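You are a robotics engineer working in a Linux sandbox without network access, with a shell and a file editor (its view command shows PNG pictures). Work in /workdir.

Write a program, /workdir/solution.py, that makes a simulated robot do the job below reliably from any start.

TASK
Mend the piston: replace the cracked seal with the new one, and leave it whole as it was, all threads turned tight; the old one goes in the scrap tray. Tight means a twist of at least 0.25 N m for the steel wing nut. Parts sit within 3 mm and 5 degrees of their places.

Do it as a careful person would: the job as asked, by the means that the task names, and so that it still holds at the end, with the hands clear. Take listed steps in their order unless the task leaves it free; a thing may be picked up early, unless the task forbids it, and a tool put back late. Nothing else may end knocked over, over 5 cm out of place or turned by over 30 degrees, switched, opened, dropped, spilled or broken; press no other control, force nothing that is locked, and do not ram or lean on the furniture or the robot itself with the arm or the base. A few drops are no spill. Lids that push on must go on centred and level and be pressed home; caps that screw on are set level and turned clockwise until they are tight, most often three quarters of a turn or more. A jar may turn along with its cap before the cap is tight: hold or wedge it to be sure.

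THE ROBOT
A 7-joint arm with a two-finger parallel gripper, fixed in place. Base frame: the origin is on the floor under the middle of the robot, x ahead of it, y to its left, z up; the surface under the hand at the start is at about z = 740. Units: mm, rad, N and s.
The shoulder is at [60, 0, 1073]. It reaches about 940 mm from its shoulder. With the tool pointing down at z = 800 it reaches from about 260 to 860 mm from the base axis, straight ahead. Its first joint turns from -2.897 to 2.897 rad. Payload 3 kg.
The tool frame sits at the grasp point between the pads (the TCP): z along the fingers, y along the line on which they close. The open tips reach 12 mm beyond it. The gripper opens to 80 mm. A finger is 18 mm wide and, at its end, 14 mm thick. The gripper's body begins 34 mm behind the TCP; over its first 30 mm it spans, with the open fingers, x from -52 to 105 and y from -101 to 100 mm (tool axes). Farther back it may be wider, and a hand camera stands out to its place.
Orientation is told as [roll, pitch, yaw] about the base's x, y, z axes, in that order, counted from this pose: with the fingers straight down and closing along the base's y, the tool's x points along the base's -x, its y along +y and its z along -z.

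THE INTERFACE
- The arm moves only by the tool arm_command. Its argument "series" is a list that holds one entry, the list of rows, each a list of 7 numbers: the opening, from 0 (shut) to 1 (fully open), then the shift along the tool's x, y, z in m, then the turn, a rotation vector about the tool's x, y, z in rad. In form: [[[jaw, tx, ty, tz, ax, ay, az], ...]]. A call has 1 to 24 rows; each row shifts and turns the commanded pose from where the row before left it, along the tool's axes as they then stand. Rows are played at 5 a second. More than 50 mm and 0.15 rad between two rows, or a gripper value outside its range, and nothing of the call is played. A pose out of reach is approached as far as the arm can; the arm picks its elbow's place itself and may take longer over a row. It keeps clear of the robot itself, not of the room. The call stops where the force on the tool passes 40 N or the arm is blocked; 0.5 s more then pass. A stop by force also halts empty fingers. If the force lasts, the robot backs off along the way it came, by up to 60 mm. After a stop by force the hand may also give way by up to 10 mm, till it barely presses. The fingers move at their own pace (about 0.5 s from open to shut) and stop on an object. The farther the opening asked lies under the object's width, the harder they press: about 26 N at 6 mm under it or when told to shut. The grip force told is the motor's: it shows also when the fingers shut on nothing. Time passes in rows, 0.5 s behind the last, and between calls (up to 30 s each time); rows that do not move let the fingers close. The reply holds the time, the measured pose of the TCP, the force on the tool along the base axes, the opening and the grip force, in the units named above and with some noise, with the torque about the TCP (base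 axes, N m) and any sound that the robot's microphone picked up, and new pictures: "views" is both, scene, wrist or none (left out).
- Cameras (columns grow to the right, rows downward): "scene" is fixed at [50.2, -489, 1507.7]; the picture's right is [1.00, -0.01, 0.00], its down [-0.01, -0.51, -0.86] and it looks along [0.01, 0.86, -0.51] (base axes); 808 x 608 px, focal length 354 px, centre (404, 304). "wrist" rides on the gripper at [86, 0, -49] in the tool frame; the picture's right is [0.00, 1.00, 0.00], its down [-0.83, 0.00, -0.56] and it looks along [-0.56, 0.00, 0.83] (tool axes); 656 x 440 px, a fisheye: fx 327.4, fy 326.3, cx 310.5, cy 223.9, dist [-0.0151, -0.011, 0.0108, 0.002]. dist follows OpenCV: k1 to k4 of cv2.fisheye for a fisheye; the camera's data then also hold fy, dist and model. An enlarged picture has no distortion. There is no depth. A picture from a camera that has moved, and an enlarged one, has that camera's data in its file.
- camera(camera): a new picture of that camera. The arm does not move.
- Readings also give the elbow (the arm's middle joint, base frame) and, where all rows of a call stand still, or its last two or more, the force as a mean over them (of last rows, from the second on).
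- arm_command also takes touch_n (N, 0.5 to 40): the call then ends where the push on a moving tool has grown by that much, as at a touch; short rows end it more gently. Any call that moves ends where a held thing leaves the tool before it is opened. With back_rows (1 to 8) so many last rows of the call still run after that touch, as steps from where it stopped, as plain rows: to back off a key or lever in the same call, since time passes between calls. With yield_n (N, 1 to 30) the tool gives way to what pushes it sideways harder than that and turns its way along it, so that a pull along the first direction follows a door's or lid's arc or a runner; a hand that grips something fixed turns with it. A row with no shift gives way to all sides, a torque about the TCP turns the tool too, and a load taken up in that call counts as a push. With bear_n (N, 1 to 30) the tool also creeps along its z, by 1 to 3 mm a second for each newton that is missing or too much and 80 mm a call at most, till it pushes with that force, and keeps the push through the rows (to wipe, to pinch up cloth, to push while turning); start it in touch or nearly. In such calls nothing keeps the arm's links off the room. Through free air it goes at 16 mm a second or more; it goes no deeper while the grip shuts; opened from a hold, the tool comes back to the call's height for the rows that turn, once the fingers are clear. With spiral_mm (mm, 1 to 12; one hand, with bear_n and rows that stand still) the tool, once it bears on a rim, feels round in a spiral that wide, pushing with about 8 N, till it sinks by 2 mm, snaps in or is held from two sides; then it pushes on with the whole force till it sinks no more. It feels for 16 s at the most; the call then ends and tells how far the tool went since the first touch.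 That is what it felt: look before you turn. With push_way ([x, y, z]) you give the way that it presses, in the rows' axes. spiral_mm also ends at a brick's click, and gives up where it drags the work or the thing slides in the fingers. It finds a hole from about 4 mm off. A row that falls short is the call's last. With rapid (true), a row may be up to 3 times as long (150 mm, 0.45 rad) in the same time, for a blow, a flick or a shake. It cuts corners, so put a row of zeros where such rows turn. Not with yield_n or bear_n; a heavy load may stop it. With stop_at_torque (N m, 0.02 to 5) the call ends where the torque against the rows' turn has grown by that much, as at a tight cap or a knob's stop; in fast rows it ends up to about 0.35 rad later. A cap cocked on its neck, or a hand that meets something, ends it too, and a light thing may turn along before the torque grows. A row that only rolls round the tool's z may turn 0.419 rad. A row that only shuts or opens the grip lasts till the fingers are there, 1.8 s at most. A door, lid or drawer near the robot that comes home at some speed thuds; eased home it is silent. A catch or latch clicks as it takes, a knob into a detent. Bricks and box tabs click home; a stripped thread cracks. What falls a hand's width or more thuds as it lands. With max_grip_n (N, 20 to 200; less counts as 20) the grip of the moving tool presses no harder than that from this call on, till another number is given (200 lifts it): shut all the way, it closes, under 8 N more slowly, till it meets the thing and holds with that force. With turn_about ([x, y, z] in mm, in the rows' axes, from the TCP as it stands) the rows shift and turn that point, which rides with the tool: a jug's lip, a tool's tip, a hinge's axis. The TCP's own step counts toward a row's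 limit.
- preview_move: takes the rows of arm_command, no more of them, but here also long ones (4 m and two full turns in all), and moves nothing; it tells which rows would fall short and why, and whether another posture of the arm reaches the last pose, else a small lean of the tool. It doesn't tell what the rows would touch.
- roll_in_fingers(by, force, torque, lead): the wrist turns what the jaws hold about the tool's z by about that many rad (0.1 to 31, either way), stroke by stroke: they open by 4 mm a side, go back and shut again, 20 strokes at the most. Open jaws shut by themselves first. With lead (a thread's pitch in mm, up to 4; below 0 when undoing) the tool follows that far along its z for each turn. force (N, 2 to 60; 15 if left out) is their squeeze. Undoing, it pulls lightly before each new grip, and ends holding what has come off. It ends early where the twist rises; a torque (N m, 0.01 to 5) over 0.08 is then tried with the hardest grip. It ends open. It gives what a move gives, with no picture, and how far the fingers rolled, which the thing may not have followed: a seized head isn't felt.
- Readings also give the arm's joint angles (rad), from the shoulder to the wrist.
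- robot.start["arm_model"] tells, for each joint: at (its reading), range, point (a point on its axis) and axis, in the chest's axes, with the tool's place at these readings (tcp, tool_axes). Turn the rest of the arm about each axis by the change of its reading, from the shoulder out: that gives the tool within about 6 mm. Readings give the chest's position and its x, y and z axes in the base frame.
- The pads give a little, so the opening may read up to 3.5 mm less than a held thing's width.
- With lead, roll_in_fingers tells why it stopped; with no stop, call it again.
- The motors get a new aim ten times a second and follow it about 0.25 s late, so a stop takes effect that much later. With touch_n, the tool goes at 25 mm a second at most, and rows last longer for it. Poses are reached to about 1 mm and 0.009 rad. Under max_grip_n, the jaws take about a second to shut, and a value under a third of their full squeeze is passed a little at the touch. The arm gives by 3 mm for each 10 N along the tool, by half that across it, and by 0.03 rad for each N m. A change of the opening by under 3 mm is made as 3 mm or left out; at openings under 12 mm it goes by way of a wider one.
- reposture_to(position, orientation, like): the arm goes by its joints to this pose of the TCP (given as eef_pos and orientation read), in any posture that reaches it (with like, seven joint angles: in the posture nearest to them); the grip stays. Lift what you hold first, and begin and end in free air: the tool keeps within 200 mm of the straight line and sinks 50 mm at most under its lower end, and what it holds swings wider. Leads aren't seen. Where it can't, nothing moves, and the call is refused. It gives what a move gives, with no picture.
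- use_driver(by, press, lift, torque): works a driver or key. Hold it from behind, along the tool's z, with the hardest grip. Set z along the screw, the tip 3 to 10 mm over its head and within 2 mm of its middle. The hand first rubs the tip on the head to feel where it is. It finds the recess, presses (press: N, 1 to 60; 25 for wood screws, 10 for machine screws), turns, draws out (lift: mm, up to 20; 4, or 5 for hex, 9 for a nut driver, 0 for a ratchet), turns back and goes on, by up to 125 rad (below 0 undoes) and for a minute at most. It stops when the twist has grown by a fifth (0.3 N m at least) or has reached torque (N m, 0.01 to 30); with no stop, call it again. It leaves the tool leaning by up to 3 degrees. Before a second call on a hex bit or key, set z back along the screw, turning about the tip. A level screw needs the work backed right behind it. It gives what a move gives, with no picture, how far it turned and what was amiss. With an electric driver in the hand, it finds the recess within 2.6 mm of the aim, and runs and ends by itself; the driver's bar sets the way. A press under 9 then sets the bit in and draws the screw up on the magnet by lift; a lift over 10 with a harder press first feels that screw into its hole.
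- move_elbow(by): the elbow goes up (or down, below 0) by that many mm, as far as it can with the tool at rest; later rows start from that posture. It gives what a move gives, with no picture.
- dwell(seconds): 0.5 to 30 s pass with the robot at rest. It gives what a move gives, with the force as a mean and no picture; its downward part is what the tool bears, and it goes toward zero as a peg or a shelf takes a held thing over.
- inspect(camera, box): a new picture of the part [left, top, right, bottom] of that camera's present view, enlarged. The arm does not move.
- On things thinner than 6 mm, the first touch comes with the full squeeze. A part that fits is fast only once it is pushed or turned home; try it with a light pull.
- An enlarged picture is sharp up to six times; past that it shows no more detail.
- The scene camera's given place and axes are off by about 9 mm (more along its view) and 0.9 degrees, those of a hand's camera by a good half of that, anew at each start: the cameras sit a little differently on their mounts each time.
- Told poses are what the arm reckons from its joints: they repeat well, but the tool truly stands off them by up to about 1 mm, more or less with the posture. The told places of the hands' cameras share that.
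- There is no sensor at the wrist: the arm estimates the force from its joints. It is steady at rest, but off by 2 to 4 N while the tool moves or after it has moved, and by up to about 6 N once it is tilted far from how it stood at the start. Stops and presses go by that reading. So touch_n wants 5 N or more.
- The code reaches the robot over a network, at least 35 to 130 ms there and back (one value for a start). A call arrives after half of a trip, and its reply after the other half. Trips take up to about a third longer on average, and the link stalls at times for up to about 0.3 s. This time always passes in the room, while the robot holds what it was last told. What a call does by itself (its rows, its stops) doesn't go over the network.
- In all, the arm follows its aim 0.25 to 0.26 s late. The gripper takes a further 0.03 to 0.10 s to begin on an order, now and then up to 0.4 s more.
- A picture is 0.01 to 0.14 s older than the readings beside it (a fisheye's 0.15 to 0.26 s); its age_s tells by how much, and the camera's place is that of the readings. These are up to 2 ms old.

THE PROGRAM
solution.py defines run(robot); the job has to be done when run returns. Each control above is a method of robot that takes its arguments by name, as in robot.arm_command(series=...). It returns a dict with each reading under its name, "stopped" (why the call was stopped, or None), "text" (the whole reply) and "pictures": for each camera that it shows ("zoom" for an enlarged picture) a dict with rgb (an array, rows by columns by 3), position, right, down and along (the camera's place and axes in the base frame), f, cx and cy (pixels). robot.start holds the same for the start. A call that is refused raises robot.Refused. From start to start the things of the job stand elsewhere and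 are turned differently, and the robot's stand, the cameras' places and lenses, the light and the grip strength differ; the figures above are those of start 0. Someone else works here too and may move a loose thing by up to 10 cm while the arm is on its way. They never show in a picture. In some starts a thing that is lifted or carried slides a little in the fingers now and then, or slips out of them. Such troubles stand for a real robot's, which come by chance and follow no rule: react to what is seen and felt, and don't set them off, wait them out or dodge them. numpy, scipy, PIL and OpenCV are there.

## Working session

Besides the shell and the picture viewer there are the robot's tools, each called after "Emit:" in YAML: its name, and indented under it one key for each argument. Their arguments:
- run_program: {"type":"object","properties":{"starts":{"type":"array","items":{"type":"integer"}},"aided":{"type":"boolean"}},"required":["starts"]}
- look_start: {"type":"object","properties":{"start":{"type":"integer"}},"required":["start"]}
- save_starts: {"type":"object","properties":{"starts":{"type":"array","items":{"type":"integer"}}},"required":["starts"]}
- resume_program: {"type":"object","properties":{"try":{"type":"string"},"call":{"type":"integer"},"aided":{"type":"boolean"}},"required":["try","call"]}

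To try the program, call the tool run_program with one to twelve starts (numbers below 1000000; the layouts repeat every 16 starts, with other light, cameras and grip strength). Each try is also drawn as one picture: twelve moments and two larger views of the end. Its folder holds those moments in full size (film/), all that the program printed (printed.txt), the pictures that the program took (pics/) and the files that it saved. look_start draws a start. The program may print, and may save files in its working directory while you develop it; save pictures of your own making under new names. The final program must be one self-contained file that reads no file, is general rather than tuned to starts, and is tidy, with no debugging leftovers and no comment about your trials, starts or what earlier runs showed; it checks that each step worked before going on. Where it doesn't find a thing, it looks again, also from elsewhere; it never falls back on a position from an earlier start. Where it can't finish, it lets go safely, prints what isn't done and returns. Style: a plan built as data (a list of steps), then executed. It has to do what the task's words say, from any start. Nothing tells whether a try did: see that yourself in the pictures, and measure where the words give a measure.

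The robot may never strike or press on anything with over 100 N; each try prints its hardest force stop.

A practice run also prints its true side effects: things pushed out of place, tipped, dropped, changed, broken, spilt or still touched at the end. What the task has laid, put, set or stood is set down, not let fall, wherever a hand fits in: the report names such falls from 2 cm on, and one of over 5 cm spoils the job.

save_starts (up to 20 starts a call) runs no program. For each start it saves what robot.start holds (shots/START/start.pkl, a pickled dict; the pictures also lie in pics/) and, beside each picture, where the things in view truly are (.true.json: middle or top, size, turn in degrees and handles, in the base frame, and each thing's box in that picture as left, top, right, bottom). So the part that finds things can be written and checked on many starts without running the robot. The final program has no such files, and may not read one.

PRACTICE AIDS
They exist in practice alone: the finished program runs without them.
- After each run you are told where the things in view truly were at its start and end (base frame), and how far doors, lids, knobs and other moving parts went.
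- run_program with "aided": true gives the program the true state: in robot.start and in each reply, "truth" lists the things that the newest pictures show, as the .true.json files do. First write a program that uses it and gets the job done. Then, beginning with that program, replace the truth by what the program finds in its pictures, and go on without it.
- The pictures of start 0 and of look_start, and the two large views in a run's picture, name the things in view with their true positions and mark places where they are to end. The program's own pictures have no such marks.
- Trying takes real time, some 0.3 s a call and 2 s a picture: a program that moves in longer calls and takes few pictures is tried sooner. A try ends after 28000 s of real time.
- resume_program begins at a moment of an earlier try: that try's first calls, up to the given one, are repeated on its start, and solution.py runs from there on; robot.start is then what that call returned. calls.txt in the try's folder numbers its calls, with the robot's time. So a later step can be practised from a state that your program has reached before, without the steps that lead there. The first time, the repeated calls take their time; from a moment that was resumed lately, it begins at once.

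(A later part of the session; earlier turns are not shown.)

```bash
cd /workdir && awk '$1>490 && $1<770' runs/013_start12/log.txt | cut -c1-190 | sed 's/stopped in row//'; awk '$1>140 && $1<166' runs/013_start12/log.txt | cut -c1-190
```

```text
 491.2       TRUE steel wing nut [658.0, 304.0, 866.0] 158.0 0
 491.2       #364 8 {'stop_at_torque': 0.4} [657.7, 304.1, 865.3] [0.007, -0.002, -0.368] F [0.4, 1.4, 0.0] Tz 0.11 o 21.1 
 493.4       #365 1  [658.1, 303.8, 865.0] [0.004, 0.005, -0.37] F [-0.4, 1.0, -0.4] Tz -0.03 o 66.4 
 495.6   match 076_nut [657.93 304.17 851.57] yaw -21.3 tilt 0.2 share 0.95 moved [-0.15 -0.14  0.11] cpu 0.4
 495.6   twist -0.03
 495.6       #373 9  [657.9, 304.9, 864.8] [-0.004, 0.0, 2.778] F [0.7, -1.6, -2.1] Tz -0.01 o 66.4 
 503.7       #374 2  [658.0, 304.0, 865.0] [-0.001, 0.002, 2.771] F [1.6, -1.9, -0.7] Tz 0.06 o 21.1 
 504.9       TRUE steel wing nut [658.0, 304.0, 865.0] -22.0 0
 504.9       #375 24 {'stop_at_torque': 0.4} [657.5, 304.1, 864.1] [0.002, -0.004, -0.377] F [-3.8, -2.1, -2.3] Tz 0.06 o 21.1 
 511.1       #376 1  [657.7, 304.2, 864.4] [0.002, -0.003, -0.38] F [0.7, -1.4, -2.5] Tz 0.07 o 65.9 
 513.5   match 077_nut [657.82 303.7  850.82] yaw 158.3 tilt 0.2 share 0.90 moved [-0.26 -0.61  0.  ] cpu 0.4
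 513.5   twist 0.07
 513.5       #384 9  [658.0, 304.4, 865.4] [-0.009, 0.002, 2.768] F [-0.5, -1.3, -2.2] Tz -0.17 o 65.9 
 521.7       #385 2  [658.1, 304.1, 865.3] [-0.009, 0.002, 2.763] F [-0.3, 0.2, 0.6] Tz -0.22 o 21.0 
 523.0       TRUE steel wing nut [658.0, 304.0, 865.0] -28.0 0
 523.0       #386 24 {'stop_at_torque': 0.4} [658.1, 304.1, 865.3] [-0.005, -0.003, 2.656] F [0.8, 0.0, -0.6] Tz 0.25 o 21.0 [' 3: the torque grew by the amount asked; the comm
 524.0       TRUE steel wing nut [658.0, 304.0, 865.0] -30.0 0
 524.0       #387 1  [658.1, 304.1, 865.3] [-0.007, 0.0, 2.622] F [0.1, -0.4, -2.2] Tz 0.11 o 21.0 
 524.8   twist 0.09
 524.8       TRUE steel wing nut [658.0, 304.0, 865.0] -33.0 0
 524.8       #393 1  [658.1, 304.1, 865.3] [-0.005, 0.0, 2.585] F [1.0, -1.1, -0.1] Tz 0.05 o 21.0 
 530.8   twist 0.02
 530.8       TRUE steel wing nut [658.0, 304.0, 865.0] -35.0 0
 530.8       #399 1  [658.1, 304.1, 865.3] [-0.005, 0.0, 2.539] F [1.0, -0.8, -2.2] Tz 0.06 o 21.0 
 536.8   twist 0.09
 536.8       TRUE steel wing nut [658.0, 304.0, 865.0] -38.0 0
 536.8       #405 1  [658.1, 304.1, 865.3] [-0.005, 0.0, 2.497] F [0.8, 2.2, -2.2] Tz 0.14 o 21.0 
 542.8   twist 0.15
 542.8       TRUE steel wing nut [658.0, 304.0, 865.0] -40.0 0
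 542.8       #411 1  [658.1, 304.1, 865.2] [-0.005, 0.0, 2.463] F [-0.7, -0.4, -1.1] Tz 0.22 o 21.0 
 548.9   twist 0.18
 548.9       TRUE steel wing nut [658.0, 304.0, 865.0] -42.0 0
 548.9       #417 1  [658.1, 304.1, 865.2] [-0.006, 0.0, 2.422] F [-0.3, -0.1, -1.5] Tz 0.13 o 21.0 
 555.0   twist 0.11
 555.0       TRUE steel wing nut [658.0, 304.0, 865.0] -44.0 0
 555.0       #423 1  [658.1, 304.1, 865.2] [-0.005, 0.0, 2.384] F [0.7, 1.0, -1.0] Tz 0.19 o 21.0 
 561.0   twist 0.20
 561.0       TRUE steel wing nut [658.0, 304.0, 865.0] -47.0 0
 561.0       #429 1  [658.1, 304.1, 865.2] [-0.003, 0.0, 2.337] F [0.4, -1.3, -0.3] Tz 0.04 o 21.0 
 567.0   twist 0.05
 567.0       TRUE steel wing nut [658.0, 304.0, 865.0] -49.0 0
 567.0       #435 1  [658.1, 304.0, 865.2] [-0.007, 0.0, 2.3] F [0.6, 0.0, -0.5] Tz 0.09 o 21.0 
 573.0   twist 0.05
 573.0       TRUE steel wing nut [658.0, 304.0, 865.0] -51.0 0
 573.0       #441 1  [658.0, 304.1, 865.2] [-0.007, 0.002, 2.264] F [0.0, -0.8, -0.8] Tz 0.08 o 21.0 
 579.1   twist 0.03
 579.1       TRUE steel wing nut [658.0, 304.0, 865.0] -53.0 0
 579.1       #447 1  [658.0, 304.0, 865.2] [-0.007, -0.004, 2.217] F [1.5, 0.4, -0.8] Tz 0.1 o 21.0 
 585.1   twist 0.07
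 585.1       TRUE steel wing nut [658.0, 304.0, 865.0] -55.0 0
 585.1       #453 1  [658.0, 304.1, 865.2] [-0.007, -0.002, 2.183] F [-1.4, -1.8, 0.5] Tz 0.08 o 21.0 
 591.1   twist 0.09
 591.1       #459 1  [658.3, 304.2, 865.6] [-0.007, -0.002, 2.184] F [0.5, -1.1, -0.1] Tz 0.02 o 65.4 
 598.6   match 078_nut [658.14 304.37 851.11] yaw 148.7 tilt 0.3 share 0.42 moved [ 0.07  0.06 -0.18] cpu 0.4
 598.6   match 079_nut [658.06 304.46 850.96] yaw 125.2 tilt 0.0 share 0.92 moved [-0.01  0.15 -4.21] cpu 0.4
 598.6   twist 0.03
 598.6       #468 2  [658.0, 304.3, 864.4] [-0.007, -0.002, 2.184] F [-1.0, -1.2, 0.6] Tz 0.1 o 65.4 
 605.9       #469 2  [657.9, 304.1, 864.4] [-0.004, 0.004, 2.19] F [-2.4, -1.6, -0.7] Tz 0.21 o 21.1 
 607.2       TRUE steel wing nut [658.0, 304.0, 864.0] 148.0 0
 607.2       #470 24 {'stop_at_torque': 0.4} [658.2, 303.7, 863.8] [0.004, -0.005, -0.951] F [-0.6, -2.5, -1.8] Tz 0.12 o 19.8 
 612.6       #471 1  [658.4, 304.0, 864.9] [0.007, -0.005, -0.951] F [-0.5, 1.3, -2.0] Tz 0.2 o 66.1 
 614.8   match 080_nut [657.87 303.64 849.84] yaw -54.4 tilt 0.0 share 0.51 moved [-0.2  -0.67 -0.37] cpu 0.4
 614.8   twist 0.19
 614.8       #479 9  [657.7, 304.4, 864.3] [-0.005, 0.005, 2.206] F [1.3, 1.0, -1.6] Tz 0.08 o 66.1 
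 622.9       #480 2  [657.7, 304.2, 864.3] [-0.005, 0.003, 2.197] F [-0.8, 0.9, -2.2] Tz 0.11 o 19.7 
 624.2       TRUE steel wing nut [658.0, 304.0, 864.0] 136.0 0
 624.2       #481 24 {'stop_at_torque': 0.4} [657.8, 304.1, 864.5] [-0.003, 0.002, 1.95] F [0.7, 0.7, -1.4] Tz 0.05 o 19.7 [' 3: the torque grew by the amount asked; the comman
 625.5       #482 1  [657.8, 303.9, 864.5] [-0.002, 0.003, 1.93] F [-1.2, -1.2, -0.6] Tz 0.6 o 19.8 
 626.2       TRUE steel wing nut [658.0, 304.0, 864.0] 135.0 0
 626.2   twist 0.32
 626.2       #488 1  [657.7, 304.2, 864.5] [-0.002, 0.003, 1.894] F [0.4, -0.9, 0.2] Tz 0.52 o 19.8 
 632.2       TRUE steel wing nut [658.0, 304.0, 864.0] 134.0 0
 632.2   twist 0.34
 632.2       #494 1  [657.7, 304.4, 864.5] [0.0, 0.004, 1.85] F [0.7, -0.4, -1.4] Tz 0.68 o 20.0 
 638.3   twist 0.44
 638.3       #500 1  [657.7, 304.4, 864.4] [0.0, 0.002, 1.808] F [-2.8, -0.4, -0.6] Tz 0.64 o 20.3 
 644.3   twist 0.47
 644.3       #506 1  [657.7, 304.4, 864.4] [0.0, 0.002, 1.766] F [0.7, 0.6, -2.6] Tz 0.39 o 20.5 
 650.3       TRUE steel wing nut [658.0, 304.0, 864.0] 133.0 0
 650.3   twist 0.26
 650.3       #512 1  [657.7, 304.5, 864.4] [0.0, 0.002, 1.728] F [0.6, -1.4, -1.4] Tz 0.36 o 20.6 
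 656.3   twist 0.19
 656.3       #518 1  [657.7, 304.5, 864.4] [0.0, 0.001, 1.688] F [0.1, 0.7, -1.7] Tz 0.26 o 20.8 
 662.4   twist 0.14
 662.4       #524 1  [657.7, 304.5, 864.4] [0.0, 0.002, 1.646] F [-1.5, -1.2, -0.9] Tz 0.23 o 21.0 
 668.4   twist 0.01
 668.4       #530 1  [657.7, 304.4, 864.4] [0.0, 0.002, 1.608] F [-1.5, 0.0, -1.5] Tz 0.47 o 21.0 
 674.4   twist 0.26
 674.4       #536 1  [657.7, 304.2, 864.4] [-0.002, 0.002, 1.574] F [0.0, -0.9, -0.9] Tz 0.78 o 21.1 
 680.4       TRUE steel wing nut [658.0, 304.0, 864.0] 132.0 0
 680.4   twist 0.54
 680.4       TRUE steel wing nut [658.0, 304.0, 864.0] 131.0 0
 680.4       #542 1  [657.7, 304.2, 864.4] [-0.002, 0.002, 1.538] F [2.2, -0.8, -1.5] Tz 0.6 o 21.1 
 686.4       TRUE steel wing nut [658.0, 304.0, 864.0] 130.0 0
 686.4   twist 0.48
 686.4       TRUE steel wing nut [658.0, 304.0, 864.0] 129.0 0
 686.4       #548 1  [657.7, 304.1, 864.4] [-0.001, 0.0, 1.505] F [0.5, -0.3, -2.1] Tz 0.57 o 21.1 
 692.5       TRUE steel wing nut [658.0, 304.0, 864.0] 128.0 0
 692.5   twist 0.61
 692.5       #554 1  [657.9, 303.9, 864.5] [-0.002, 0.002, 1.473] F [-1.0, -0.4, -0.6] Tz -0.07 o 66.6 
 699.7   match 081_nut [657.97 304.32 850.17] yaw -66.2 tilt 0.2 share 0.47 moved [-0.1   0.01 -0.33] cpu 0.4
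 699.7   match 082_nut [657.93 304.41 850.12] yaw 129.0 tilt 0.0 share 0.80 moved [-0.14  0.1  -5.05] cpu 0.5
 699.7   twist -0.06
 699.7       #563 3  [658.0, 304.7, 864.1] [-0.002, 0.005, 2.264] F [-0.6, 1.4, -2.4] Tz 0.15 o 66.6 
 707.2       #564 2  [657.7, 304.2, 864.2] [-0.002, 0.005, 2.258] F [-2.1, -1.0, -2.4] Tz 0.2 o 21.1 
 708.6       #565 24 {'stop_at_torque': 0.4} [657.7, 304.2, 864.5] [0.0, 0.002, 1.796] F [0.9, -0.2, -0.4] Tz 0.28 o 19.8 [' 5: the torque grew by the amount asked; the command
 710.2       #566 1  [657.7, 304.4, 864.5] [-0.002, 0.002, 1.768] F [-1.0, -0.2, -0.1] Tz 0.61 o 19.8 
 711.0   twist 0.40
 711.0       #572 1  [657.7, 304.2, 864.4] [0.0, 0.002, 1.726] F [1.6, -0.3, -0.2] Tz 0.53 o 20.2 
 717.0   twist 0.33
 717.0       #578 1  [657.7, 304.3, 864.4] [0.0, 0.002, 1.686] F [-0.6, -1.0, -1.7] Tz 0.38 o 20.3 
 723.0   twist 0.26
 723.0       #584 1  [657.7, 304.3, 864.4] [0.0, 0.002, 1.646] F [-0.7, -1.2, 0.1] Tz 0.51 o 20.6 
 729.1       TRUE steel wing nut [658.0, 304.0, 864.0] 127.0 0
 729.1   twist 0.29
 729.1       #590 1  [657.7, 304.5, 864.4] [0.0, 0.002, 1.604] F [-1.6, -0.9, -1.3] Tz 0.55 o 20.6 
 735.1   twist 0.40
 735.1       #596 1  [657.8, 304.5, 864.4] [0.0, 0.002, 1.562] F [-2.9, -0.9, 0.2] Tz 0.41 o 21.0 
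 741.1   twist 0.22
 741.1       #602 1  [657.8, 304.5, 864.4] [0.0, 0.002, 1.518] F [-1.6, -0.7, -2.4] Tz 0.43 o 21.0 
 747.1   twist 0.25
 747.1       #608 1  [657.7, 304.2, 864.4] [0.001, 0.002, 1.487] F [-1.9, -1.4, -0.5] Tz 0.63 o 21.1 
 753.2   twist 0.34
 753.2       #614 1  [657.7, 304.1, 864.4] [0.0, 0.002, 1.461] F [0.7, -1.0, -1.8] Tz 0.79 o 21.1 
 759.2       TRUE steel wing nut [658.0, 304.0, 864.0] 126.0 0
 759.2   twist 0.67
 759.2       #620 1  [657.8, 304.1, 864.7] [0.0, 0.0, 1.435] F [-0.3, -0.6, -2.4] Tz -0.14 o 66.1 
 765.4 === STEP inspect_piston
 765.4       #621 3  [657.5, 304.4, 919.9] [0.0, 0.0, 1.435] F [-0.9, -0.9, -3.9] Tz -0.03 o 66.1 
 766.5       #622 7  [657.5, 305.0, 920.0] [0.003, -0.002, 0.464] F [-0.1, 1.8, -0.6] Tz 0.01 o 66.1 
 769.5   match 083_nut [658.17 304.18 849.96] yaw 110.0 tilt 0.1 share 0.50 moved [ 0.1  -0.13 -0.54] cpu 0.5
 769.5   match 084_nut [658.19 304.24 849.95] yaw 125.9 tilt 0.0 share 0.81 moved [ 0.12 -0.08 -5.22] cpu 0.6
 769.5 === STEP inspect_tray
 769.5   roomiest [633.78 185.33 920.17] [ 0.31  0.   -0.    0.  ] room 30.0
 769.5       #626 3  [633.2, 184.7, 920.2] [-0.002, -0.002, 0.31] F [-0.1, -0.1, -2.2] Tz 0.06 o 66.1 
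 141.3       #100 1  [657.8, 304.8, 872.2] [-0.002, 0.005, 2.382] F [-1.0, -0.4, -1.2] Tz 0.04 o 66.2 
 143.5   match 024_nut [657.88 304.36 857.72] yaw 137.2 tilt 0.0 share 0.86 moved [ 0.04 -0.02  0.17] cpu 0.4
 143.5       #103 9  [658.2, 305.1, 872.5] [-0.007, -0.003, -0.758] F [1.0, -0.8, 0.0] Tz 0.11 o 66.2 
 146.5       #104 2  [657.6, 304.3, 872.2] [0.0, -0.002, -0.749] F [-4.0, -1.1, -1.5] Tz 0.08 o 21.0 
 148.1       TRUE steel wing nut [658.0, 304.0, 872.0] 137.0 0
 148.1       #105 8  [658.2, 304.2, 873.1] [-0.002, 0.002, 2.398] F [1.0, -4.1, -3.3] Tz 0.04 o 21.0 
 150.3       #106 4 {'touch_n': 8} [658.2, 304.2, 873.1] [-0.002, 0.002, 2.395] F [0.9, -2.6, -3.3] Tz 0.11 o 21.0 ['stopped in row 4: the force on the tool changed by as much as was asked; 
 151.9       #107 1  [658.2, 304.2, 873.1] [-0.002, 0.004, 2.393] F [0.3, -4.3, -3.3] Tz 0.11 o 21.0 
 152.7       #108 1  [657.9, 304.9, 872.3] [-0.002, 0.002, 2.395] F [-0.2, -1.1, -1.7] Tz 0.13 o 65.9 
 154.7   match 025_nut [657.92 304.66 858.37] yaw -42.8 tilt 0.0 share 0.89 moved [ 0.08  0.28 -0.1 ] cpu 0.4
 154.7       #111 9  [658.0, 304.9, 872.5] [-0.003, -0.002, -0.761] F [0.7, 0.4, 0.1] Tz 0.05 o 65.9 
 157.5       #112 2  [657.5, 304.8, 872.6] [-0.005, -0.001, -0.754] F [-0.6, -1.6, -1.1] Tz -0.02 o 21.0 
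 158.9       TRUE steel wing nut [658.0, 304.0, 873.0] -43.0 0
 158.9       #113 8  [658.0, 304.3, 873.5] [0.006, 0.002, 2.393] F [-1.2, -2.8, -1.0] Tz -0.05 o 21.0 
 161.0       TRUE steel wing nut [658.0, 305.0, 877.0] -43.0 0
 161.0       #114 4 {'touch_n': 8} [658.2, 304.8, 877.5] [0.004, 0.003, 2.393] F [-0.5, -1.4, -2.9] Tz -0.12 o 21.0 
 162.4       TRUE steel wing nut [657.0, 305.0, 883.0] -43.0 0
 162.4       #115 2 {'touch_n': 15} [657.7, 305.2, 883.8] [0.004, 0.003, 2.391] F [0.5, 1.3, -2.5] Tz -0.14 o 21.0 
 163.3       TRUE steel wing nut [658.0, 305.0, 910.0] -43.0 0
 163.3       #116 2  [658.2, 304.7, 919.8] [0.004, 0.003, 2.391] F [1.1, 1.4, -1.6] Tz -0.13 o 20.6 
 165.3   match 026_nut [-0.82 -0.06 23.77] yaw 179.9 tilt 179.8 share 0.85 moved [ 6.98 -0.33 12.14] cpu 1.9
 165.3   check_grip [-0.82 -0.06 23.77] axis [    1.55    -2.32 -1000.  ]
 165.3   free_spot [436.   396.   740.17]
 165.3       TRUE steel wing nut [437.0, 397.0, 930.0] -134.0 0
 165.3       #119 12  [436.5, 397.2, 939.5] [-0.002, 0.002, 0.81] F [0.4, -1.4, -1.7] Tz 0.05 o 20.6 
```

```bash
cd /workdir; wc -l src/*.py; cat src/a_head.py src/b_shapes.py
```

```text
  143 src/a_head.py
  218 src/b_shapes.py
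  157 src/c_vision.py
  151 src/d_arm.py
   89 src/e_bench.py
  221 src/f_scene.py
  277 src/g_job.py
   50 src/h_plan.py
 1306 total
"""Replace the cracked seal of a pump piston that stands in a bench clamp.

The wing nut and the follower are set aside, the cracked seal goes in the scrap
tray, and the new seal, the follower and the nut go back on the rod.  Things are
found by colour in a plan view of the bench and then measured by fitting their
outlines to enlarged pictures of the wrist camera.  Units: mm, rad, N.
"""
from dataclasses import dataclass
from functools import cached_property, lru_cache
from itertools import product

import cv2
import numpy as np
from numpy.linalg import inv, norm
from scipy.spatial.transform import Rotation


class Trouble(Exception):
    """A step did not go as meant; it can be tried again."""


class Slip(Trouble):
    def __init__(self, part):
        super().__init__(f"the {part.name} slipped out of the fingers")
        self.part = part


# ---------------------------------------------------------------- geometry

UP = np.array([0.0, 0.0, 1.0])
FINGERS_DOWN = np.diag([-1.0, 1.0, -1.0])
SHOULDER = np.array([60.0, 0.0, 1073.0])
MID_YAW = np.pi / 4         # hand's yaw, from the arm's bearing, with the last joint in mid range
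YAW_SWING = 2.6             # usable turn to either side of that


def frame(place=(0, 0, 0), axes=None):
    pose = np.eye(4)
    pose[:3, 3] = place
    if axes is not None:
        pose[:3, :3] = axes
    return pose


def turn(vector):
    return Rotation.from_rotvec(vector).as_matrix()


def turn_of(pose):
    return Rotation.from_matrix(pose[:3, :3]).as_rotvec()


def carry(pose, points):
    return points @ pose[:3, :3].T + pose[:3, 3]


def shifted(pose, by):
    return frame(pose[:3, 3] + by, pose[:3, :3])


def raised(pose, by):
    return shifted(pose, by * UP)


def spun(pose, about, angle):
    """The pose turned about the plumb line through a place."""
    return frame(about + turn(angle * UP) @ (pose[:3, 3] - about), turn(angle * UP) @ pose[:3, :3])


def nudged(pose, change):
    """The pose shifted by change[:3] and turned about its own origin by change[3:]."""
    return frame(pose[:3, 3] + change[:3], turn(change[3:6]) @ pose[:3, :3])


def unit(vectors):
    return vectors / np.maximum(norm(vectors, axis=-1, keepdims=True), 1e-9)


def heading(angle):
    return np.array([np.cos(angle), np.sin(angle), 0.0])


def wrap(angle, period=2 * np.pi):
    return (angle + period / 2) % period - period / 2


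def apart(a, b):
    """Distance in plan."""
    return norm(np.asarray(a)[..., :2] - np.asarray(b)[..., :2], axis=-1)


def bearing(place):
    return np.arctan2(place[1] - SHOULDER[1], place[0] - SHOULDER[0])


def swing(a, b):
    """The shortest rotation vector that takes direction a to direction b."""
    across = np.cross(a, b)
    return unit(across) * np.arctan2(norm(across), a @ b)


def yaw_of(pose):
    return np.arctan2(pose[1, 0], pose[0, 0])


def tilt_of(pose):
    return norm(swing(pose[:3, 2], UP))


def tool_pose(place, yaw, lean=(0, 0, 0)):
    return frame(place, turn(lean) @ turn(yaw * UP) @ FINGERS_DOWN)


def yaw_and_lean(tool):
    """The inverse of tool_pose, with the yaw counted as the last joint reaches it."""
    lean = swing(-UP, tool[:3, 2])
    middle = bearing(tool[:3, 3]) + MID_YAW
    return middle + wrap(yaw_of(turn(-lean) @ tool[:3, :3] @ FINGERS_DOWN) - middle), lean


def in_reach(tool):
    flange = tool[:3, 3] - 207 * tool[:3, 2] - SHOULDER
    wrist = flange - 88 * unit(flange - (flange @ tool[:3, 2]) * tool[:3, 2])
    twist = yaw_and_lean(tool)[0] - bearing(tool[:3, 3]) - MID_YAW
    return norm(wrist) < 708 and apart(tool[:3, 3], SHOULDER) > 270 and abs(twist) < YAW_SWING


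def way(start, goal, pace, twist):
    """Tool poses from start to goal in even steps, round the robot and within the last joint's range."""
    a, b = (np.r_[bearing(pose[:3, 3]), apart(pose[:3, 3], SHOULDER), pose[2, 3], np.hstack(yaw_and_lean(pose))]
            for pose in (start, goal))
    length = norm((b - a)[:3] * [max(a[1], b[1]), 1, 1])
    count = int(np.ceil(max(length / pace, (abs(b[3] - a[3]) + norm(b[4:] - a[4:])) / twist, 1) - 1e-6))
    return [tool_pose([*(SHOULDER + radius * heading(angle))[:2], z], yaw, lean)
            for angle, radius, z, yaw, *lean in np.linspace(a, b, count + 1)[1:]]


def grid(*spans):
    """All combinations of values from -span to span, for each (span, step)."""
    axes = [np.arange(-np.floor(span / step), np.floor(span / step) + 1) * step for span, step in spans]
    return np.stack(np.meshgrid(*axes, indexing="ij"), -1).reshape(-1, len(spans))


# ------------------------------------------------------------------ shapes

class Shape:
    """A rigid thing: outlines (r, z) turned about z, straight edges, solid blocks and a pair of wings."""

    CELL, FLOOR = 0.1, -60.0    # of the (r, z) sections

    def __init__(self, outlines=(), wires=(), blocks=(), wing=None, spacing=1.5):
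        self.outlines = [np.array(outline, float) for outline in outlines]
        self.blocks = np.array(blocks, float).reshape(-1, 2, 3)
        self.wing = None if wing is None else np.array(wing, float)
        self.wires = list(wires)
        self.spacing = spacing
        if wing is not None:
            for side, face in product((-1, 1), (-WING_HALF, WING_HALF)):
                corners = [(side * x, face, z) for x, z in wing]
                self.wires += zip(corners, corners[1:])

    def _section(self, outlines):
        mask = np.zeros((1400, 320), np.uint8)
        for outline in outlines:
            cv2.fillPoly(mask, [np.round((outline - [0, self.FLOOR]) / self.CELL).astype(np.int32)], 1)
        return cv2.erode(mask, np.ones((7, 7), np.uint8)) > 0

    @cached_property
    def _sections(self):
        return self._section(self.outlines), self._section([] if self.wing is None else [self.wing])

    def _solid(self, points):
        """Whether each point lies within an outline or a wing."""
        x, y, z = np.moveaxis(points, -1, 0)
        body, wing = self._sections
        row = np.clip((z - self.FLOOR) / self.CELL + 0.5, 0, body.shape[0] - 1).astype(int)
        radius, span = (np.minimum(r / self.CELL + 0.5, body.shape[1] - 1).astype(int)
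                        for r in (np.hypot(x, y), abs(x)))
        return body[row, radius] | wing[row, span] & (abs(y) < WING_HALF)

    def distance(self, points):
        """From each point to the nearest block."""
        points = points[..., None, :]
        beyond = np.maximum(np.maximum(self.blocks[:, 0] - points, points - self.blocks[:, 1]), 0)
        return norm(beyond, axis=-1).min(-1)

    def hides(self, eye, points, margin=0.0):
        """Whether the thing, with its blocks grown by the margin, lies between the eye and each point."""
        rate = 1 / (points - eye + 1e-9)
        hidden = np.zeros(len(points), bool)
        for low, high in self.blocks:
            a, b = (low - margin - eye) * rate, (high + margin - eye) * rate
            hidden |= np.maximum(np.minimum(a, b).max(1), 0) < np.minimum(np.maximum(a, b).min(1), 1)
        if self.outlines:
            steps = 0.6 + 0.2 * np.arange(110)[:, None] ** 1.3
            hidden |= self._solid(points[:, None] + unit(eye - points)[:, None] * steps).any(1)
        return hidden

    def _along(self, a, b):
        a, b = np.array(a, float), np.array(b, float)
        count = max(1, round(norm(b - a) / self.spacing))
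        return a + np.outer((np.arange(count) + 0.5) / count, b - a), np.tile(unit(b - a), (count, 1))

    def _ring(self, radius, z):
        angle = np.linspace(0, 2 * np.pi, round(2 * np.pi * radius / self.spacing), endpoint=False)
        outward = np.column_stack([np.cos(angle), np.sin(angle), 0 * angle])
        return radius * outward + z * UP, np.cross(UP, outward)

    def _corners(self, sharp):
        """The outlines' sharp or blunt corners, each with the directions of the two sides that meet there."""
        for outline in self.outlines:
            sides = unit(np.roll(outline, -1, 0) - outline)
            for corner, before, after in zip(outline, np.roll(sides, 1, 0), sides):
                if corner[0] > 0 and (before @ after < 0.76) == sharp:
                    yield corner, before, after

    @cached_property
    def creases(self):
        """Points on the sharp edges, and the edges' directions there."""
        pieces = [self._along(a, b) for a, b in self.wires]
        pieces += [self._ring(*corner) for corner, _, _ in self._corners(sharp=True)]
        return [np.vstack(column) for column in zip(*pieces)]

    @cached_property
    def ball(self):
        """The middle and the radius of a ball that holds the thing."""
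        points = self.creases[0]
        middle = (points.min(0) + points.max(0)) / 2
        return middle, norm(points - middle, axis=1).max()

    def edges(self, eye):
        """The sharp edges and the contours of the round faces, as seen from this place."""
        pieces = [self.creases]
        for corner, *sides in self._corners(sharp=False):
            points, tangents = self._ring(*corner)
            outward, sight = np.cross(tangents, UP), eye - points
            facing = [((dz * outward - dr * UP) * sight).sum(1) > 0 for dr, dz in sides]
            pieces.append((points[facing[0] != facing[1]], tangents[facing[0] != facing[1]]))
        for outline in self.outlines:
            for (r0, z0), (r1, z1) in zip(outline, outline[1:]):
                if z1 - z0 < 2:
                    continue
                cosine = (r0 + (r1 - r0) * (eye[2] - z0) / (z1 - z0)) / max(np.hypot(*eye[:2]), 1e-6)
                for side in (-1, 1) if abs(cosine) < 1 else ():
                    outward = heading(np.arctan2(eye[1], eye[0]) + side * np.arccos(cosine))
                    pieces.append(self._along(r0 * outward + z0 * UP, r1 * outward + z1 * UP))
        return [np.vstack(column) for column in zip(*pieces)]


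def lifted(outline, by):
    return [(r, z + by) for r, z in outline]


def rectangle(half_x, half_y, z, corner=13.0):
    """The four sides as wires, without the rounded corners."""
    x, y = half_x - corner, half_y - corner
    return ([((-x, s * half_y, z), (x, s * half_y, z)) for s in (-1, 1)]
            + [((s * half_x, -y, z), (s * half_x, y, z)) for s in (-1, 1)])


def mirrored(blocks):
    """The blocks and their mirror images across y = 0."""
    return list(blocks) + [((x0, -y1, z0), (x1, -y0, z1)) for (x0, y0, z0), (x1, y1, z1) in blocks]


def hand(opening, extra=()):
    """The gripper in the tool frame: fingers, body, the box on its flank and the wrist."""
    y = opening / 2
    fingers = [((-9, y, -6), (9, y + 14.5, 12)), ((-9, y + 8, -16), (9, y + 27, -6)),
               ((-9, y + 16, -34), (9, y + 40, -16))]
    return Shape(blocks=mirrored(fingers) + [
        ((-24, -101, -55), (24, 101, -34)), ((-33, -104, -105), (33, 104, -55)),
        ((-52, -20, -95), (-20, 20, -38)), ((-80, -80, -220), (80, 80, -105)), *extra])


def pads(opening):
    """The edges of the two finger pads that face the wrist camera."""
    wires = []
    for side in (-1, 1):
        edges = [((8.7, 9.36, -4.9), (8.7, 9.36, 7)), ((8.7, 14.24, -4.9), (8.7, 14.24, 7)),
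                 ((8, 0.7, 10.07), (8, 9.5, 10.07)), ((8.7, 0.7, -5.6), (8.7, 9.5, -5.6)),
                 ((-8.7, 0.7, -5.6), (-8.7, 8, -5.6)), ((-8.2, -0.18, -5.6), (-4.5, -0.18, -5.6)),
                 ((7.7, 8.28, -5.6), (-6.7, 8.28, -5.6))]
        wires += [[(x, side * (opening / 2 + y), z) for x, y, z in edge] for edge in edges]
    return Shape(wires=wires, spacing=0.8)


@dataclass(frozen=True, eq=False)
class Thing:
    """Something that stands on the bench; its frame has the origin in the middle of its foot."""
    name: str
    shape: Shape
    colour: str
    area: tuple             # least and greatest that it covers in a plan view, mm^2
    yaws: int               # headings to try within half a turn

    def standing(self, place):
        return [frame(place, turn(np.pi * k / self.yaws * UP)) for k in range(self.yaws)]


@dataclass(frozen=True)
class Hold:
    """A way to grip an upright part."""
    height: float           # of the TCP over the part's foot
    width: float            # between the pads
    yaws: tuple = ()        # of the hand from the part's x; none given means any
    offset: float = 0.0     # of the TCP from the part's axis, along the line on which the fingers close


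@dataclass(frozen=True, eq=False)
class Part(Thing):
    """A part of the piston."""
    seat: float             # height of its foot over the backing plate
    hold: Hold
    other_holds: tuple = ()  # for where the hand has little room


WING_HALF = 2.0
WING = [(11, 2.2), (13, 2.2), (24, 15), (24.8, 17.5), (24, 25), (22.5, 27.4), (20, 28.1),
        (12.5, 26.6), (11, 25.2), (8, 14)]
CUP = Shape([[(5.75, 0), (23.3, 0), (27.1, 1.55), (28.35, 4.8), (28.4, 19), (26.85, 19), (22.9, 4), (5.75, 4)]])
CUP_HOLDS = Hold(19, 56.5), (Hold(19, 2.5, offset=27.2), Hold(19, 2.5, offset=-27.2))
NUT = Part("wing nut", Shape([[(5.15, 0), (11, 0), (11, 14), (5.15, 14)]], wing=WING), "dull", (250, 5000), 12,
           34, Hold(14, 22, (0,)), (Hold(14, 22, (-0.55, -0.3, 0.3, 0.55)), Hold(24, 49.5, (np.pi / 2,))))
FOLLOWER = Part("follower", Shape([[(5.5, 0), (22.85, 0), (22.85, 6), (12, 6), (12, 30), (5.5, 30)]]),
                "orange", (400, 5000), 1, 4, Hold(29, 24))
OLD_SEAL = Part("cracked seal", CUP, "dull", (600, 7000), 1, 0, *CUP_HOLDS)
NEW_SEAL = Part("new seal", CUP, "orange", (400, 7000), 1, 0, *CUP_HOLDS)
TRAY = Thing("scrap tray", Shape(wires=rectangle(64.6, 54.6, 27.5) + rectangle(62.2, 52.2, 27) + rectangle(62.8, 52.8, 0),
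                                 blocks=[((-62, -52, 1), (62, 52, 24))], spacing=3.0), "red", (5000, 30000), 12)
TRAY_FLOOR = 4.0

# The piston's frame has the origin on top of the backing plate and x along the nut's wings.
ROD_TOP = 48.0
ROD = Shape([[(0, 0), (4.8, 0), (4.8, 47.1), (3.9, ROD_TOP), (0, ROD_TOP)]], spacing=0.7)
PLATE = [(0, -6), (25.95, -6), (25.95, 0), (0, 0)]
PLATE_OVER_BENCH = 76.0
THREAD_PITCH, THREAD_LENGTH = 1.5, 9.0
WING_LEAD = 0.45            # the nut turns this much past whole turns until it is tight
CLAMP = Shape([[(0, -76), (55, -76), (55, -62), (38, -62), (38, -30), (0, -30)]], spacing=4.0)
CLAMP_AREA = (1500, 16000)


@lru_cache(None)
def piston_with(*parts):
    """The rod and the backing plate with these parts on their seats."""
    return Shape([PLATE, *ROD.outlines] + [lifted(part.shape.outlines[0], part.seat) for part in parts],
                 wing=lifted(WING, NUT.seat) if NUT in parts else None)


def piston_bounds(*parts):
    """Blocks that hold the clamp and the piston with these parts."""
    blocks = [((-28, -28, -76), (28, 28, 19 if parts else 0)), ((-5, -5, 0), (5, 5, ROD_TOP))]
    blocks += [((-r, -r, 0), (r, r, top)) for part, r, top in ((FOLLOWER, 12, 34), (NUT, 24, 62)) if part in parts]
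    return Shape(blocks=blocks)


CAMERA_BLOCK = (30, -24, -105), (106, 24, -34)
LOAD_BLOCK = (-30, -30, -16), (30, 30, 34)
```

```bash
cd /workdir; cat src/c_vision.py src/d_arm.py
```

```text
# ---------------------------------------------------------------- pictures

SHIFT_AND_YAW = (3, 3, 3, 0, 0, 0.2)    # how far a fit may move a thing that stands upright


class View:
    """One picture of the wrist camera, with the pose that the tool had."""

    def __init__(self, picture, tool):
        self.picture, self.tool = picture, tool
        self.centre = np.array([picture["cx"], picture["cy"]])
        self.focal = np.array([picture["f"], picture.get("fy", picture["f"])])
        self.size = np.array(picture["rgb"].shape[1::-1])
        self._responses = {}

    def pixels(self, points):
        """Where points, given in the camera's frame, fall in the picture."""
        flat = points[..., :2] / np.maximum(points[..., 2:], 1e-3)
        if self.picture.get("model") == "fisheye":
            radius = np.maximum(norm(flat, axis=-1, keepdims=True), 1e-9)
            angle = np.arctan(radius)
            flat = flat / radius * angle * np.polyval([*self.picture["dist"][::-1], 1], angle ** 2)
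        return self.centre + self.focal * flat

    def shows(self, pixels, margin=4):
        return ((pixels > margin) & (pixels < self.size - 1 - margin)).all(-1)

    def project(self, points, tangents):
        """The pixels of edge points and the edges' normals in the picture."""
        pixels = self.pixels(points)
        along = unit(self.pixels(points + 0.01 * tangents) - pixels)
        return pixels, along[:, ::-1] * [-1, 1]

    @cached_property
    def slopes(self):
        tone = cv2.GaussianBlur(16 * np.sqrt(self.picture["rgb"].astype(np.float32) + 4), (0, 0), 1.3)
        return cv2.Sobel(tone, -1, 1, 0) / 8, cv2.Sobel(tone, -1, 0, 1) / 8

    @staticmethod
    def _contrast(slope_x, slope_y, nx, ny):
        """The change of colour along a normal, and a rating from 0 to 1 as an edge with that normal."""
        across = np.sqrt(((slope_x * nx + slope_y * ny) ** 2).sum(-1))
        along = np.sqrt(((slope_x * ny - slope_y * nx) ** 2).sum(-1))
        clear = np.maximum(across - 2 * along - 0.4, 0)
        return across, clear / (clear + 2)

    def response(self, slack):
        """For eight directions, how clear an edge lies within `slack` pixels of each pixel."""
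        if slack not in self._responses:
            disc = cv2.getStructuringElement(cv2.MORPH_ELLIPSE, (2 * slack + 1,) * 2)
            angles = np.arange(8, dtype=np.float32) * np.float32(np.pi / 8)
            ratings = [self._contrast(*self.slopes, np.cos(a), np.sin(a))[1] for a in angles]
            self._responses[slack] = np.pad(
                [cv2.GaussianBlur(cv2.dilate(rating, disc), (0, 0), 0.7 * slack) for rating in ratings],
                ((0, 0), (1, 1), (1, 1)))
        return self._responses[slack]

    def nearest_edges(self, pixels, normals, reach):
        """For each point, the offset along its normal to the best edge within reach, and its rating."""
        steps = np.arange(-np.ceil(reach) - 0.5, np.ceil(reach) + 0.6, 0.5)
        probe = (pixels[:, None] + steps[:, None] * normals[:, None]).astype(np.float32)
        slopes = [cv2.remap(slope, probe, None, cv2.INTER_LINEAR) for slope in self.slopes]
        across, rating = self._contrast(*slopes, normals[:, :1, None], normals[:, 1:, None])
        before, here, after = across[:, :-2], across[:, 1:-1], across[:, 2:]
        rating = rating[:, 1:-1] * ((here > before) & (here >= after))
        best = np.arange(len(pixels)), (rating * np.exp(-(steps[1:-1] / reach) ** 2)).argmax(1)
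        bend = np.minimum((before - 2 * here + after)[best], -1e-6)
        return steps[1:-1][best[1]] + np.clip(0.25 * (before - after)[best] / bend, -0.5, 0.5), rating[best]


def visible_edges(shape, pose, view, screens=()):
    """The shape's edges that the view shows; the poses of shape and screens are in the camera's frame."""
    points, tangents = shape.edges(inv(pose)[:3, 3])
    seen = carry(pose, points)
    keep = view.shows(view.pixels(seen)) & (seen[:, 2] > 20)
    for body, place in [*screens, (shape, pose)]:
        keep[keep] = ~body.hides(inv(place)[:3, 3], carry(inv(place), seen[keep]))
    return points[keep], tangents[keep]


def rate_shifts(shape, pose, view, screens, shifts, step):
    """How well the shape's edges agree with the picture under each shift (all in the camera's frame)."""
    points, tangents = visible_edges(shape, pose, view, screens)
    if len(points) < 20:
        return np.zeros(len(shifts))
    some = np.linspace(0, len(points) - 1, min(len(points), 160)).astype(int)
    points = carry(pose, points[some])
    normals = view.project(points, tangents[some] @ pose[:3, :3].T)[1]
    direction = np.round(np.arctan2(normals[:, 1], normals[:, 0]) * 8 / np.pi).astype(int) % 8
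    response = view.response(max(1, round(0.45 * step * view.focal[0] / pose[2, 3])))
    ratings = []
    for batch in np.array_split(shifts, 1 + len(shifts) // 4000):
        pixels = np.clip(view.pixels(points + batch[:, None]) + 1.5, 0, view.size + 1).astype(int)
        ratings.append(response[direction, pixels[..., 1], pixels[..., 0]].mean(1))
    return np.concatenate(ratings)


def adjust(sightings, poses, spread, reaches):
    """Find the parameters x for which the shapes lie best on the pictures' edges.

    sightings holds (shape, view, screens); poses(x) gives each shape's pose in its camera's frame;
    spread is how far each parameter may be off.  Returns x and, for each sighting, the share of
    the shape's edges that was found.
    """
    spread = np.asarray(spread, float)
    x, free = np.zeros(len(spread)), np.flatnonzero(spread)
    edges = [visible_edges(shape, pose, view, screens)
             for (shape, view, screens), pose in zip(sightings, poses(x))]
    if min(len(points) for points, _ in edges) < 20:
        return x, np.zeros(len(sightings))
    for reach in np.repeat(reaches, 2):
        normal, pull, found = np.diag(spread[free] ** -2.0), -x[free] / spread[free] ** 2, []
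        variants = [poses(x + 1e-4 * np.eye(len(x))[k]) for k in free]
        for i, pose in enumerate(poses(x)):
            view, (points, tangents) = sightings[i][1], edges[i]
            scale = view.focal[0] / pose[2, 3]
            pixels, normals = view.project(carry(pose, points), tangents @ pose[:3, :3].T)
            window = max(reach * scale, 1.5)
            offset, rating = view.nearest_edges(pixels, normals, window)
            slope = np.column_stack([((view.pixels(carry(other[i], points)) - pixels) * normals).sum(1) / 1e-4
                                     for other in variants])
            weight = rating / (1 + (2.5 * offset / window) ** 2) / (0.6 * window) ** 2
            normal += slope.T @ (weight[:, None] * slope)
            pull += slope.T @ (weight * offset)
            found.append(np.mean((rating > 0.2) & (abs(offset) < max(0.3 * scale, 1.0))))
        x[free] += np.linalg.solve(normal, pull)
    return x, np.array(found)


def match(shape, view, camera, guesses, spans, step, spread, screens=()):
    """The pose near one of the guesses that explains the view best, and the share of edges found.

    The search runs over a lattice of shifts, `spans` wide along x, y and z, and then over finer and
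    finer ones round the best leads; spread is how far shift and turn may change in the last fit.
    """
    into_camera = inv(camera)
    screens = [(body, into_camera @ place) for body, place in screens]
    lattice = grid(*((span / step, 1) for span in spans))
    on_lattice = np.array(spread) * np.r_[lattice.any(0), 1, 1, 1]

    def fitted(lead, spread, reaches):
        x, found = adjust([(shape, view, screens)], lambda x: [into_camera @ nudged(lead, x)], spread, reaches)
        return nudged(lead, x), found[0]

    while True:
        leads = []
        for guess in guesses:
            ratings = rate_shifts(shape, into_camera @ guess, view, screens, step * lattice @ camera[:3, :3], step)
            for _ in range(2):
                best = ratings.argmax()
                leads.append((ratings[best], shifted(guess, step * lattice[best])))
                ratings[norm(lattice - lattice[best], axis=1) < 1.9] = -1
        leads = [lead for _, lead in sorted(leads, key=lambda lead: -lead[0])[:max(3, len(guesses) // 4)]]
        if step < 1:
            return max((fitted(lead, spread, (0.9, 0.6, 0.4)) for lead in leads), key=lambda fit: fit[1])
        guesses = [fitted(lead, on_lattice, (1.2 * step, 0.7 * step))[0] for lead in leads]
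        step /= 2.5
# ----------------------------------------------------------- arm and camera

class Arm:
    """Moves the tool to poses in the base frame and keeps track of the commanded pose."""

    def __init__(self, robot):
        self.robot, self.reading = robot, robot.start
        self.aim, self.jaws = self.tool, min(self.opening, 80.0)
        self.load = None        # the part in the fingers
        self.at_rest = True

    @property
    def tool(self):
        axes = Rotation.from_euler("xyz", self.reading["orientation"]).as_matrix()
        return frame(self.reading["eef_pos"], axes @ FINGERS_DOWN)

    @property
    def opening(self):
        return self.reading["opening"]

    def play(self, poses, **guards):
        """Go through the poses, a row each; returns whether a guard ended the move."""
        for first in range(0, len(poses), 24):
            batch = poses[first:first + 24]
            steps = [inv(a) @ b for a, b in zip([self.aim, *batch], batch)]
            rows = [np.r_[self.jaws / 80, step[:3, 3] / 1000, turn_of(step)].round(7).tolist() for step in steps]
            self.reading = self.robot.arm_command(series=[rows], **guards)
            self.aim, self.at_rest = batch[-1], False
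            stop = self.reading["stopped"] or ""
            if "row's line" in stop:
                self.aim = raised(self.aim, self.tool[2, 3] - self.aim[2, 3])
            elif stop or "out of reach" in self.reading["text"]:
                self.aim = self.tool
            self.check_load()
            if "asked" in stop:
                return True
            if stop or norm(self.tool[:3, 3] - batch[-1][:3, 3]) > 12:
                self.aim = self.tool
                raise Trouble(f"the arm fell short of its aim ({stop or 'out of reach'})")
        return False

    def check_load(self):
        if self.load and self.opening < self.held_at - min(6, self.held_at / 2):
            part, self.load = self.load, None
            raise Slip(part)

    def move(self, goal, pace=40.0, twist=0.14, **guards):
        return self.play(way(self.aim, goal, pace, twist), **guards)

    def feel_to(self, goal, pace=4.0, push=6.0):
        """Go straight up or down; returns whether the tool met something."""
        return self.move(goal, pace, touch_n=push)

    def line_up(self, goal, within):
        """Come straight down to the pose, and again until the tool stands true."""
        for _ in range(4):
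            self.move(raised(goal, 10), pace=25)
            self.move(goal, pace=4)
            self.aim = self.tool
            if apart(self.aim[:3, 3], goal[:3, 3]) < within:
                return

    def open(self, width):
        self.jaws, self.load = min(width, 80.0), None
        self.play([self.aim])

    def shut(self):
        self.jaws = 0.0
        self.play([self.aim] * 2)
        self.held_at = self.opening

    def settle(self):
        if not self.at_rest:
            self.reading, self.at_rest = self.robot.dwell(seconds=0.5), True
            self.check_load()

    def twist(self):
        """The mean torque on the tool about the vertical."""
        return np.mean([self.robot.dwell(seconds=0.5)["ft_torque"][2] for _ in range(5)])


class Eye:
    """The wrist camera, and where it truly sits on the tool."""

    def __init__(self, arm):
        self.arm = arm
        picture = arm.reading["pictures"]["wrist"]
        self.lens = View(picture, arm.tool)
        axes = np.column_stack([picture[axis] for axis in ("right", "down", "along")])
        self.mount = inv(arm.tool) @ frame(picture["position"], axes)

    def camera(self, view):
        return view.tool @ self.mount

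    def wide(self):
        self.arm.settle()
        return View(self.arm.robot.camera(camera="wrist")["pictures"]["wrist"], self.arm.tool)

    def close_up(self, place, radius):
        self.arm.settle()
        seen = carry(inv(self.arm.tool @ self.mount), place)
        half = int(np.clip(radius * self.lens.focal[0] / norm(seen), 55, self.lens.size.min() / 2))
        middle = np.clip(self.lens.pixels(seen), half, self.lens.size - half).astype(int)
        reply = self.arm.robot.inspect(camera="wrist", box=np.r_[middle - half, middle + half].tolist())
        return View(reply["pictures"]["zoom"], self.arm.tool)

    def measure(self, shape, guesses, search, spread, screens=()):
        """Take a close-up and fit the shape to it; returns the pose, the share of edges found and the view.

        search is how far to look sideways and in height, and in what steps; spread is how far
        shift and turn may then change.
        """
        sideways, height, step = search
        middle, radius = shape.ball
        view = self.close_up(carry(guesses[0], middle), 1.1 * radius + sideways)
        screens = [(hand(self.arm.opening), view.tool), *screens]
        spans = sideways, sideways, height
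        return *match(shape, view, self.camera(view), guesses, spans, step, spread, screens), view

    def align_on_fingers(self):
        """Find the camera's place roughly, from the open fingers."""
        self.arm.open(80)
        shape = pads(self.arm.opening)
        views = [self.close_up(carry(self.arm.tool, np.array([0, side * 48, 2])), 30) for side in (-1, 1)]
        shifts = grid((17, 1), (17, 1), (17, 1))
        ratings = sum(rate_shifts(shape, inv(self.mount), view, [], shifts, 1.0) for view in views)
        tool = shifted(inv(self.mount), shifts[ratings.argmax()])
        self.fingers = [(shape, view, []) for view in views]
        x, found = adjust(self.fingers, lambda x: [tool @ nudged(np.eye(4), x)] * 2,
                          (3, 3, 3, 0.015, 0.015, 0.015), (1.5, 1, 0.6, 0.4))
        if found.min() < 0.6:
            raise Trouble("the fingers are not clear in the picture")
        self.mount = inv(tool @ nudged(np.eye(4), x))

    def align_on(self, shape, pose, views):
        """Fit the camera's place and the pose of a shape seen from several sides; returns that pose."""
        tool = inv(self.mount)

        def poses(x):
            moved = tool @ nudged(np.eye(4), x)
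            return [moved @ inv(view.tool) @ nudged(pose, x[6:]) for view in views] + [moved] * 2

        sightings = [(shape, view, []) for view in views] + self.fingers
        x, found = adjust(sightings, poses, (2, 2, 2, 0.015, 0.015, 0.015, 3, 3, 3, 0, 0, 0.2),
                          (2.5, 1.5, 1, 0.6, 0.4))
        if found.min() < 0.5:
            raise Trouble("the pictures of the piston do not agree")
        self.mount = inv(poses(x)[-1])
        return nudged(pose, x[6:])
```

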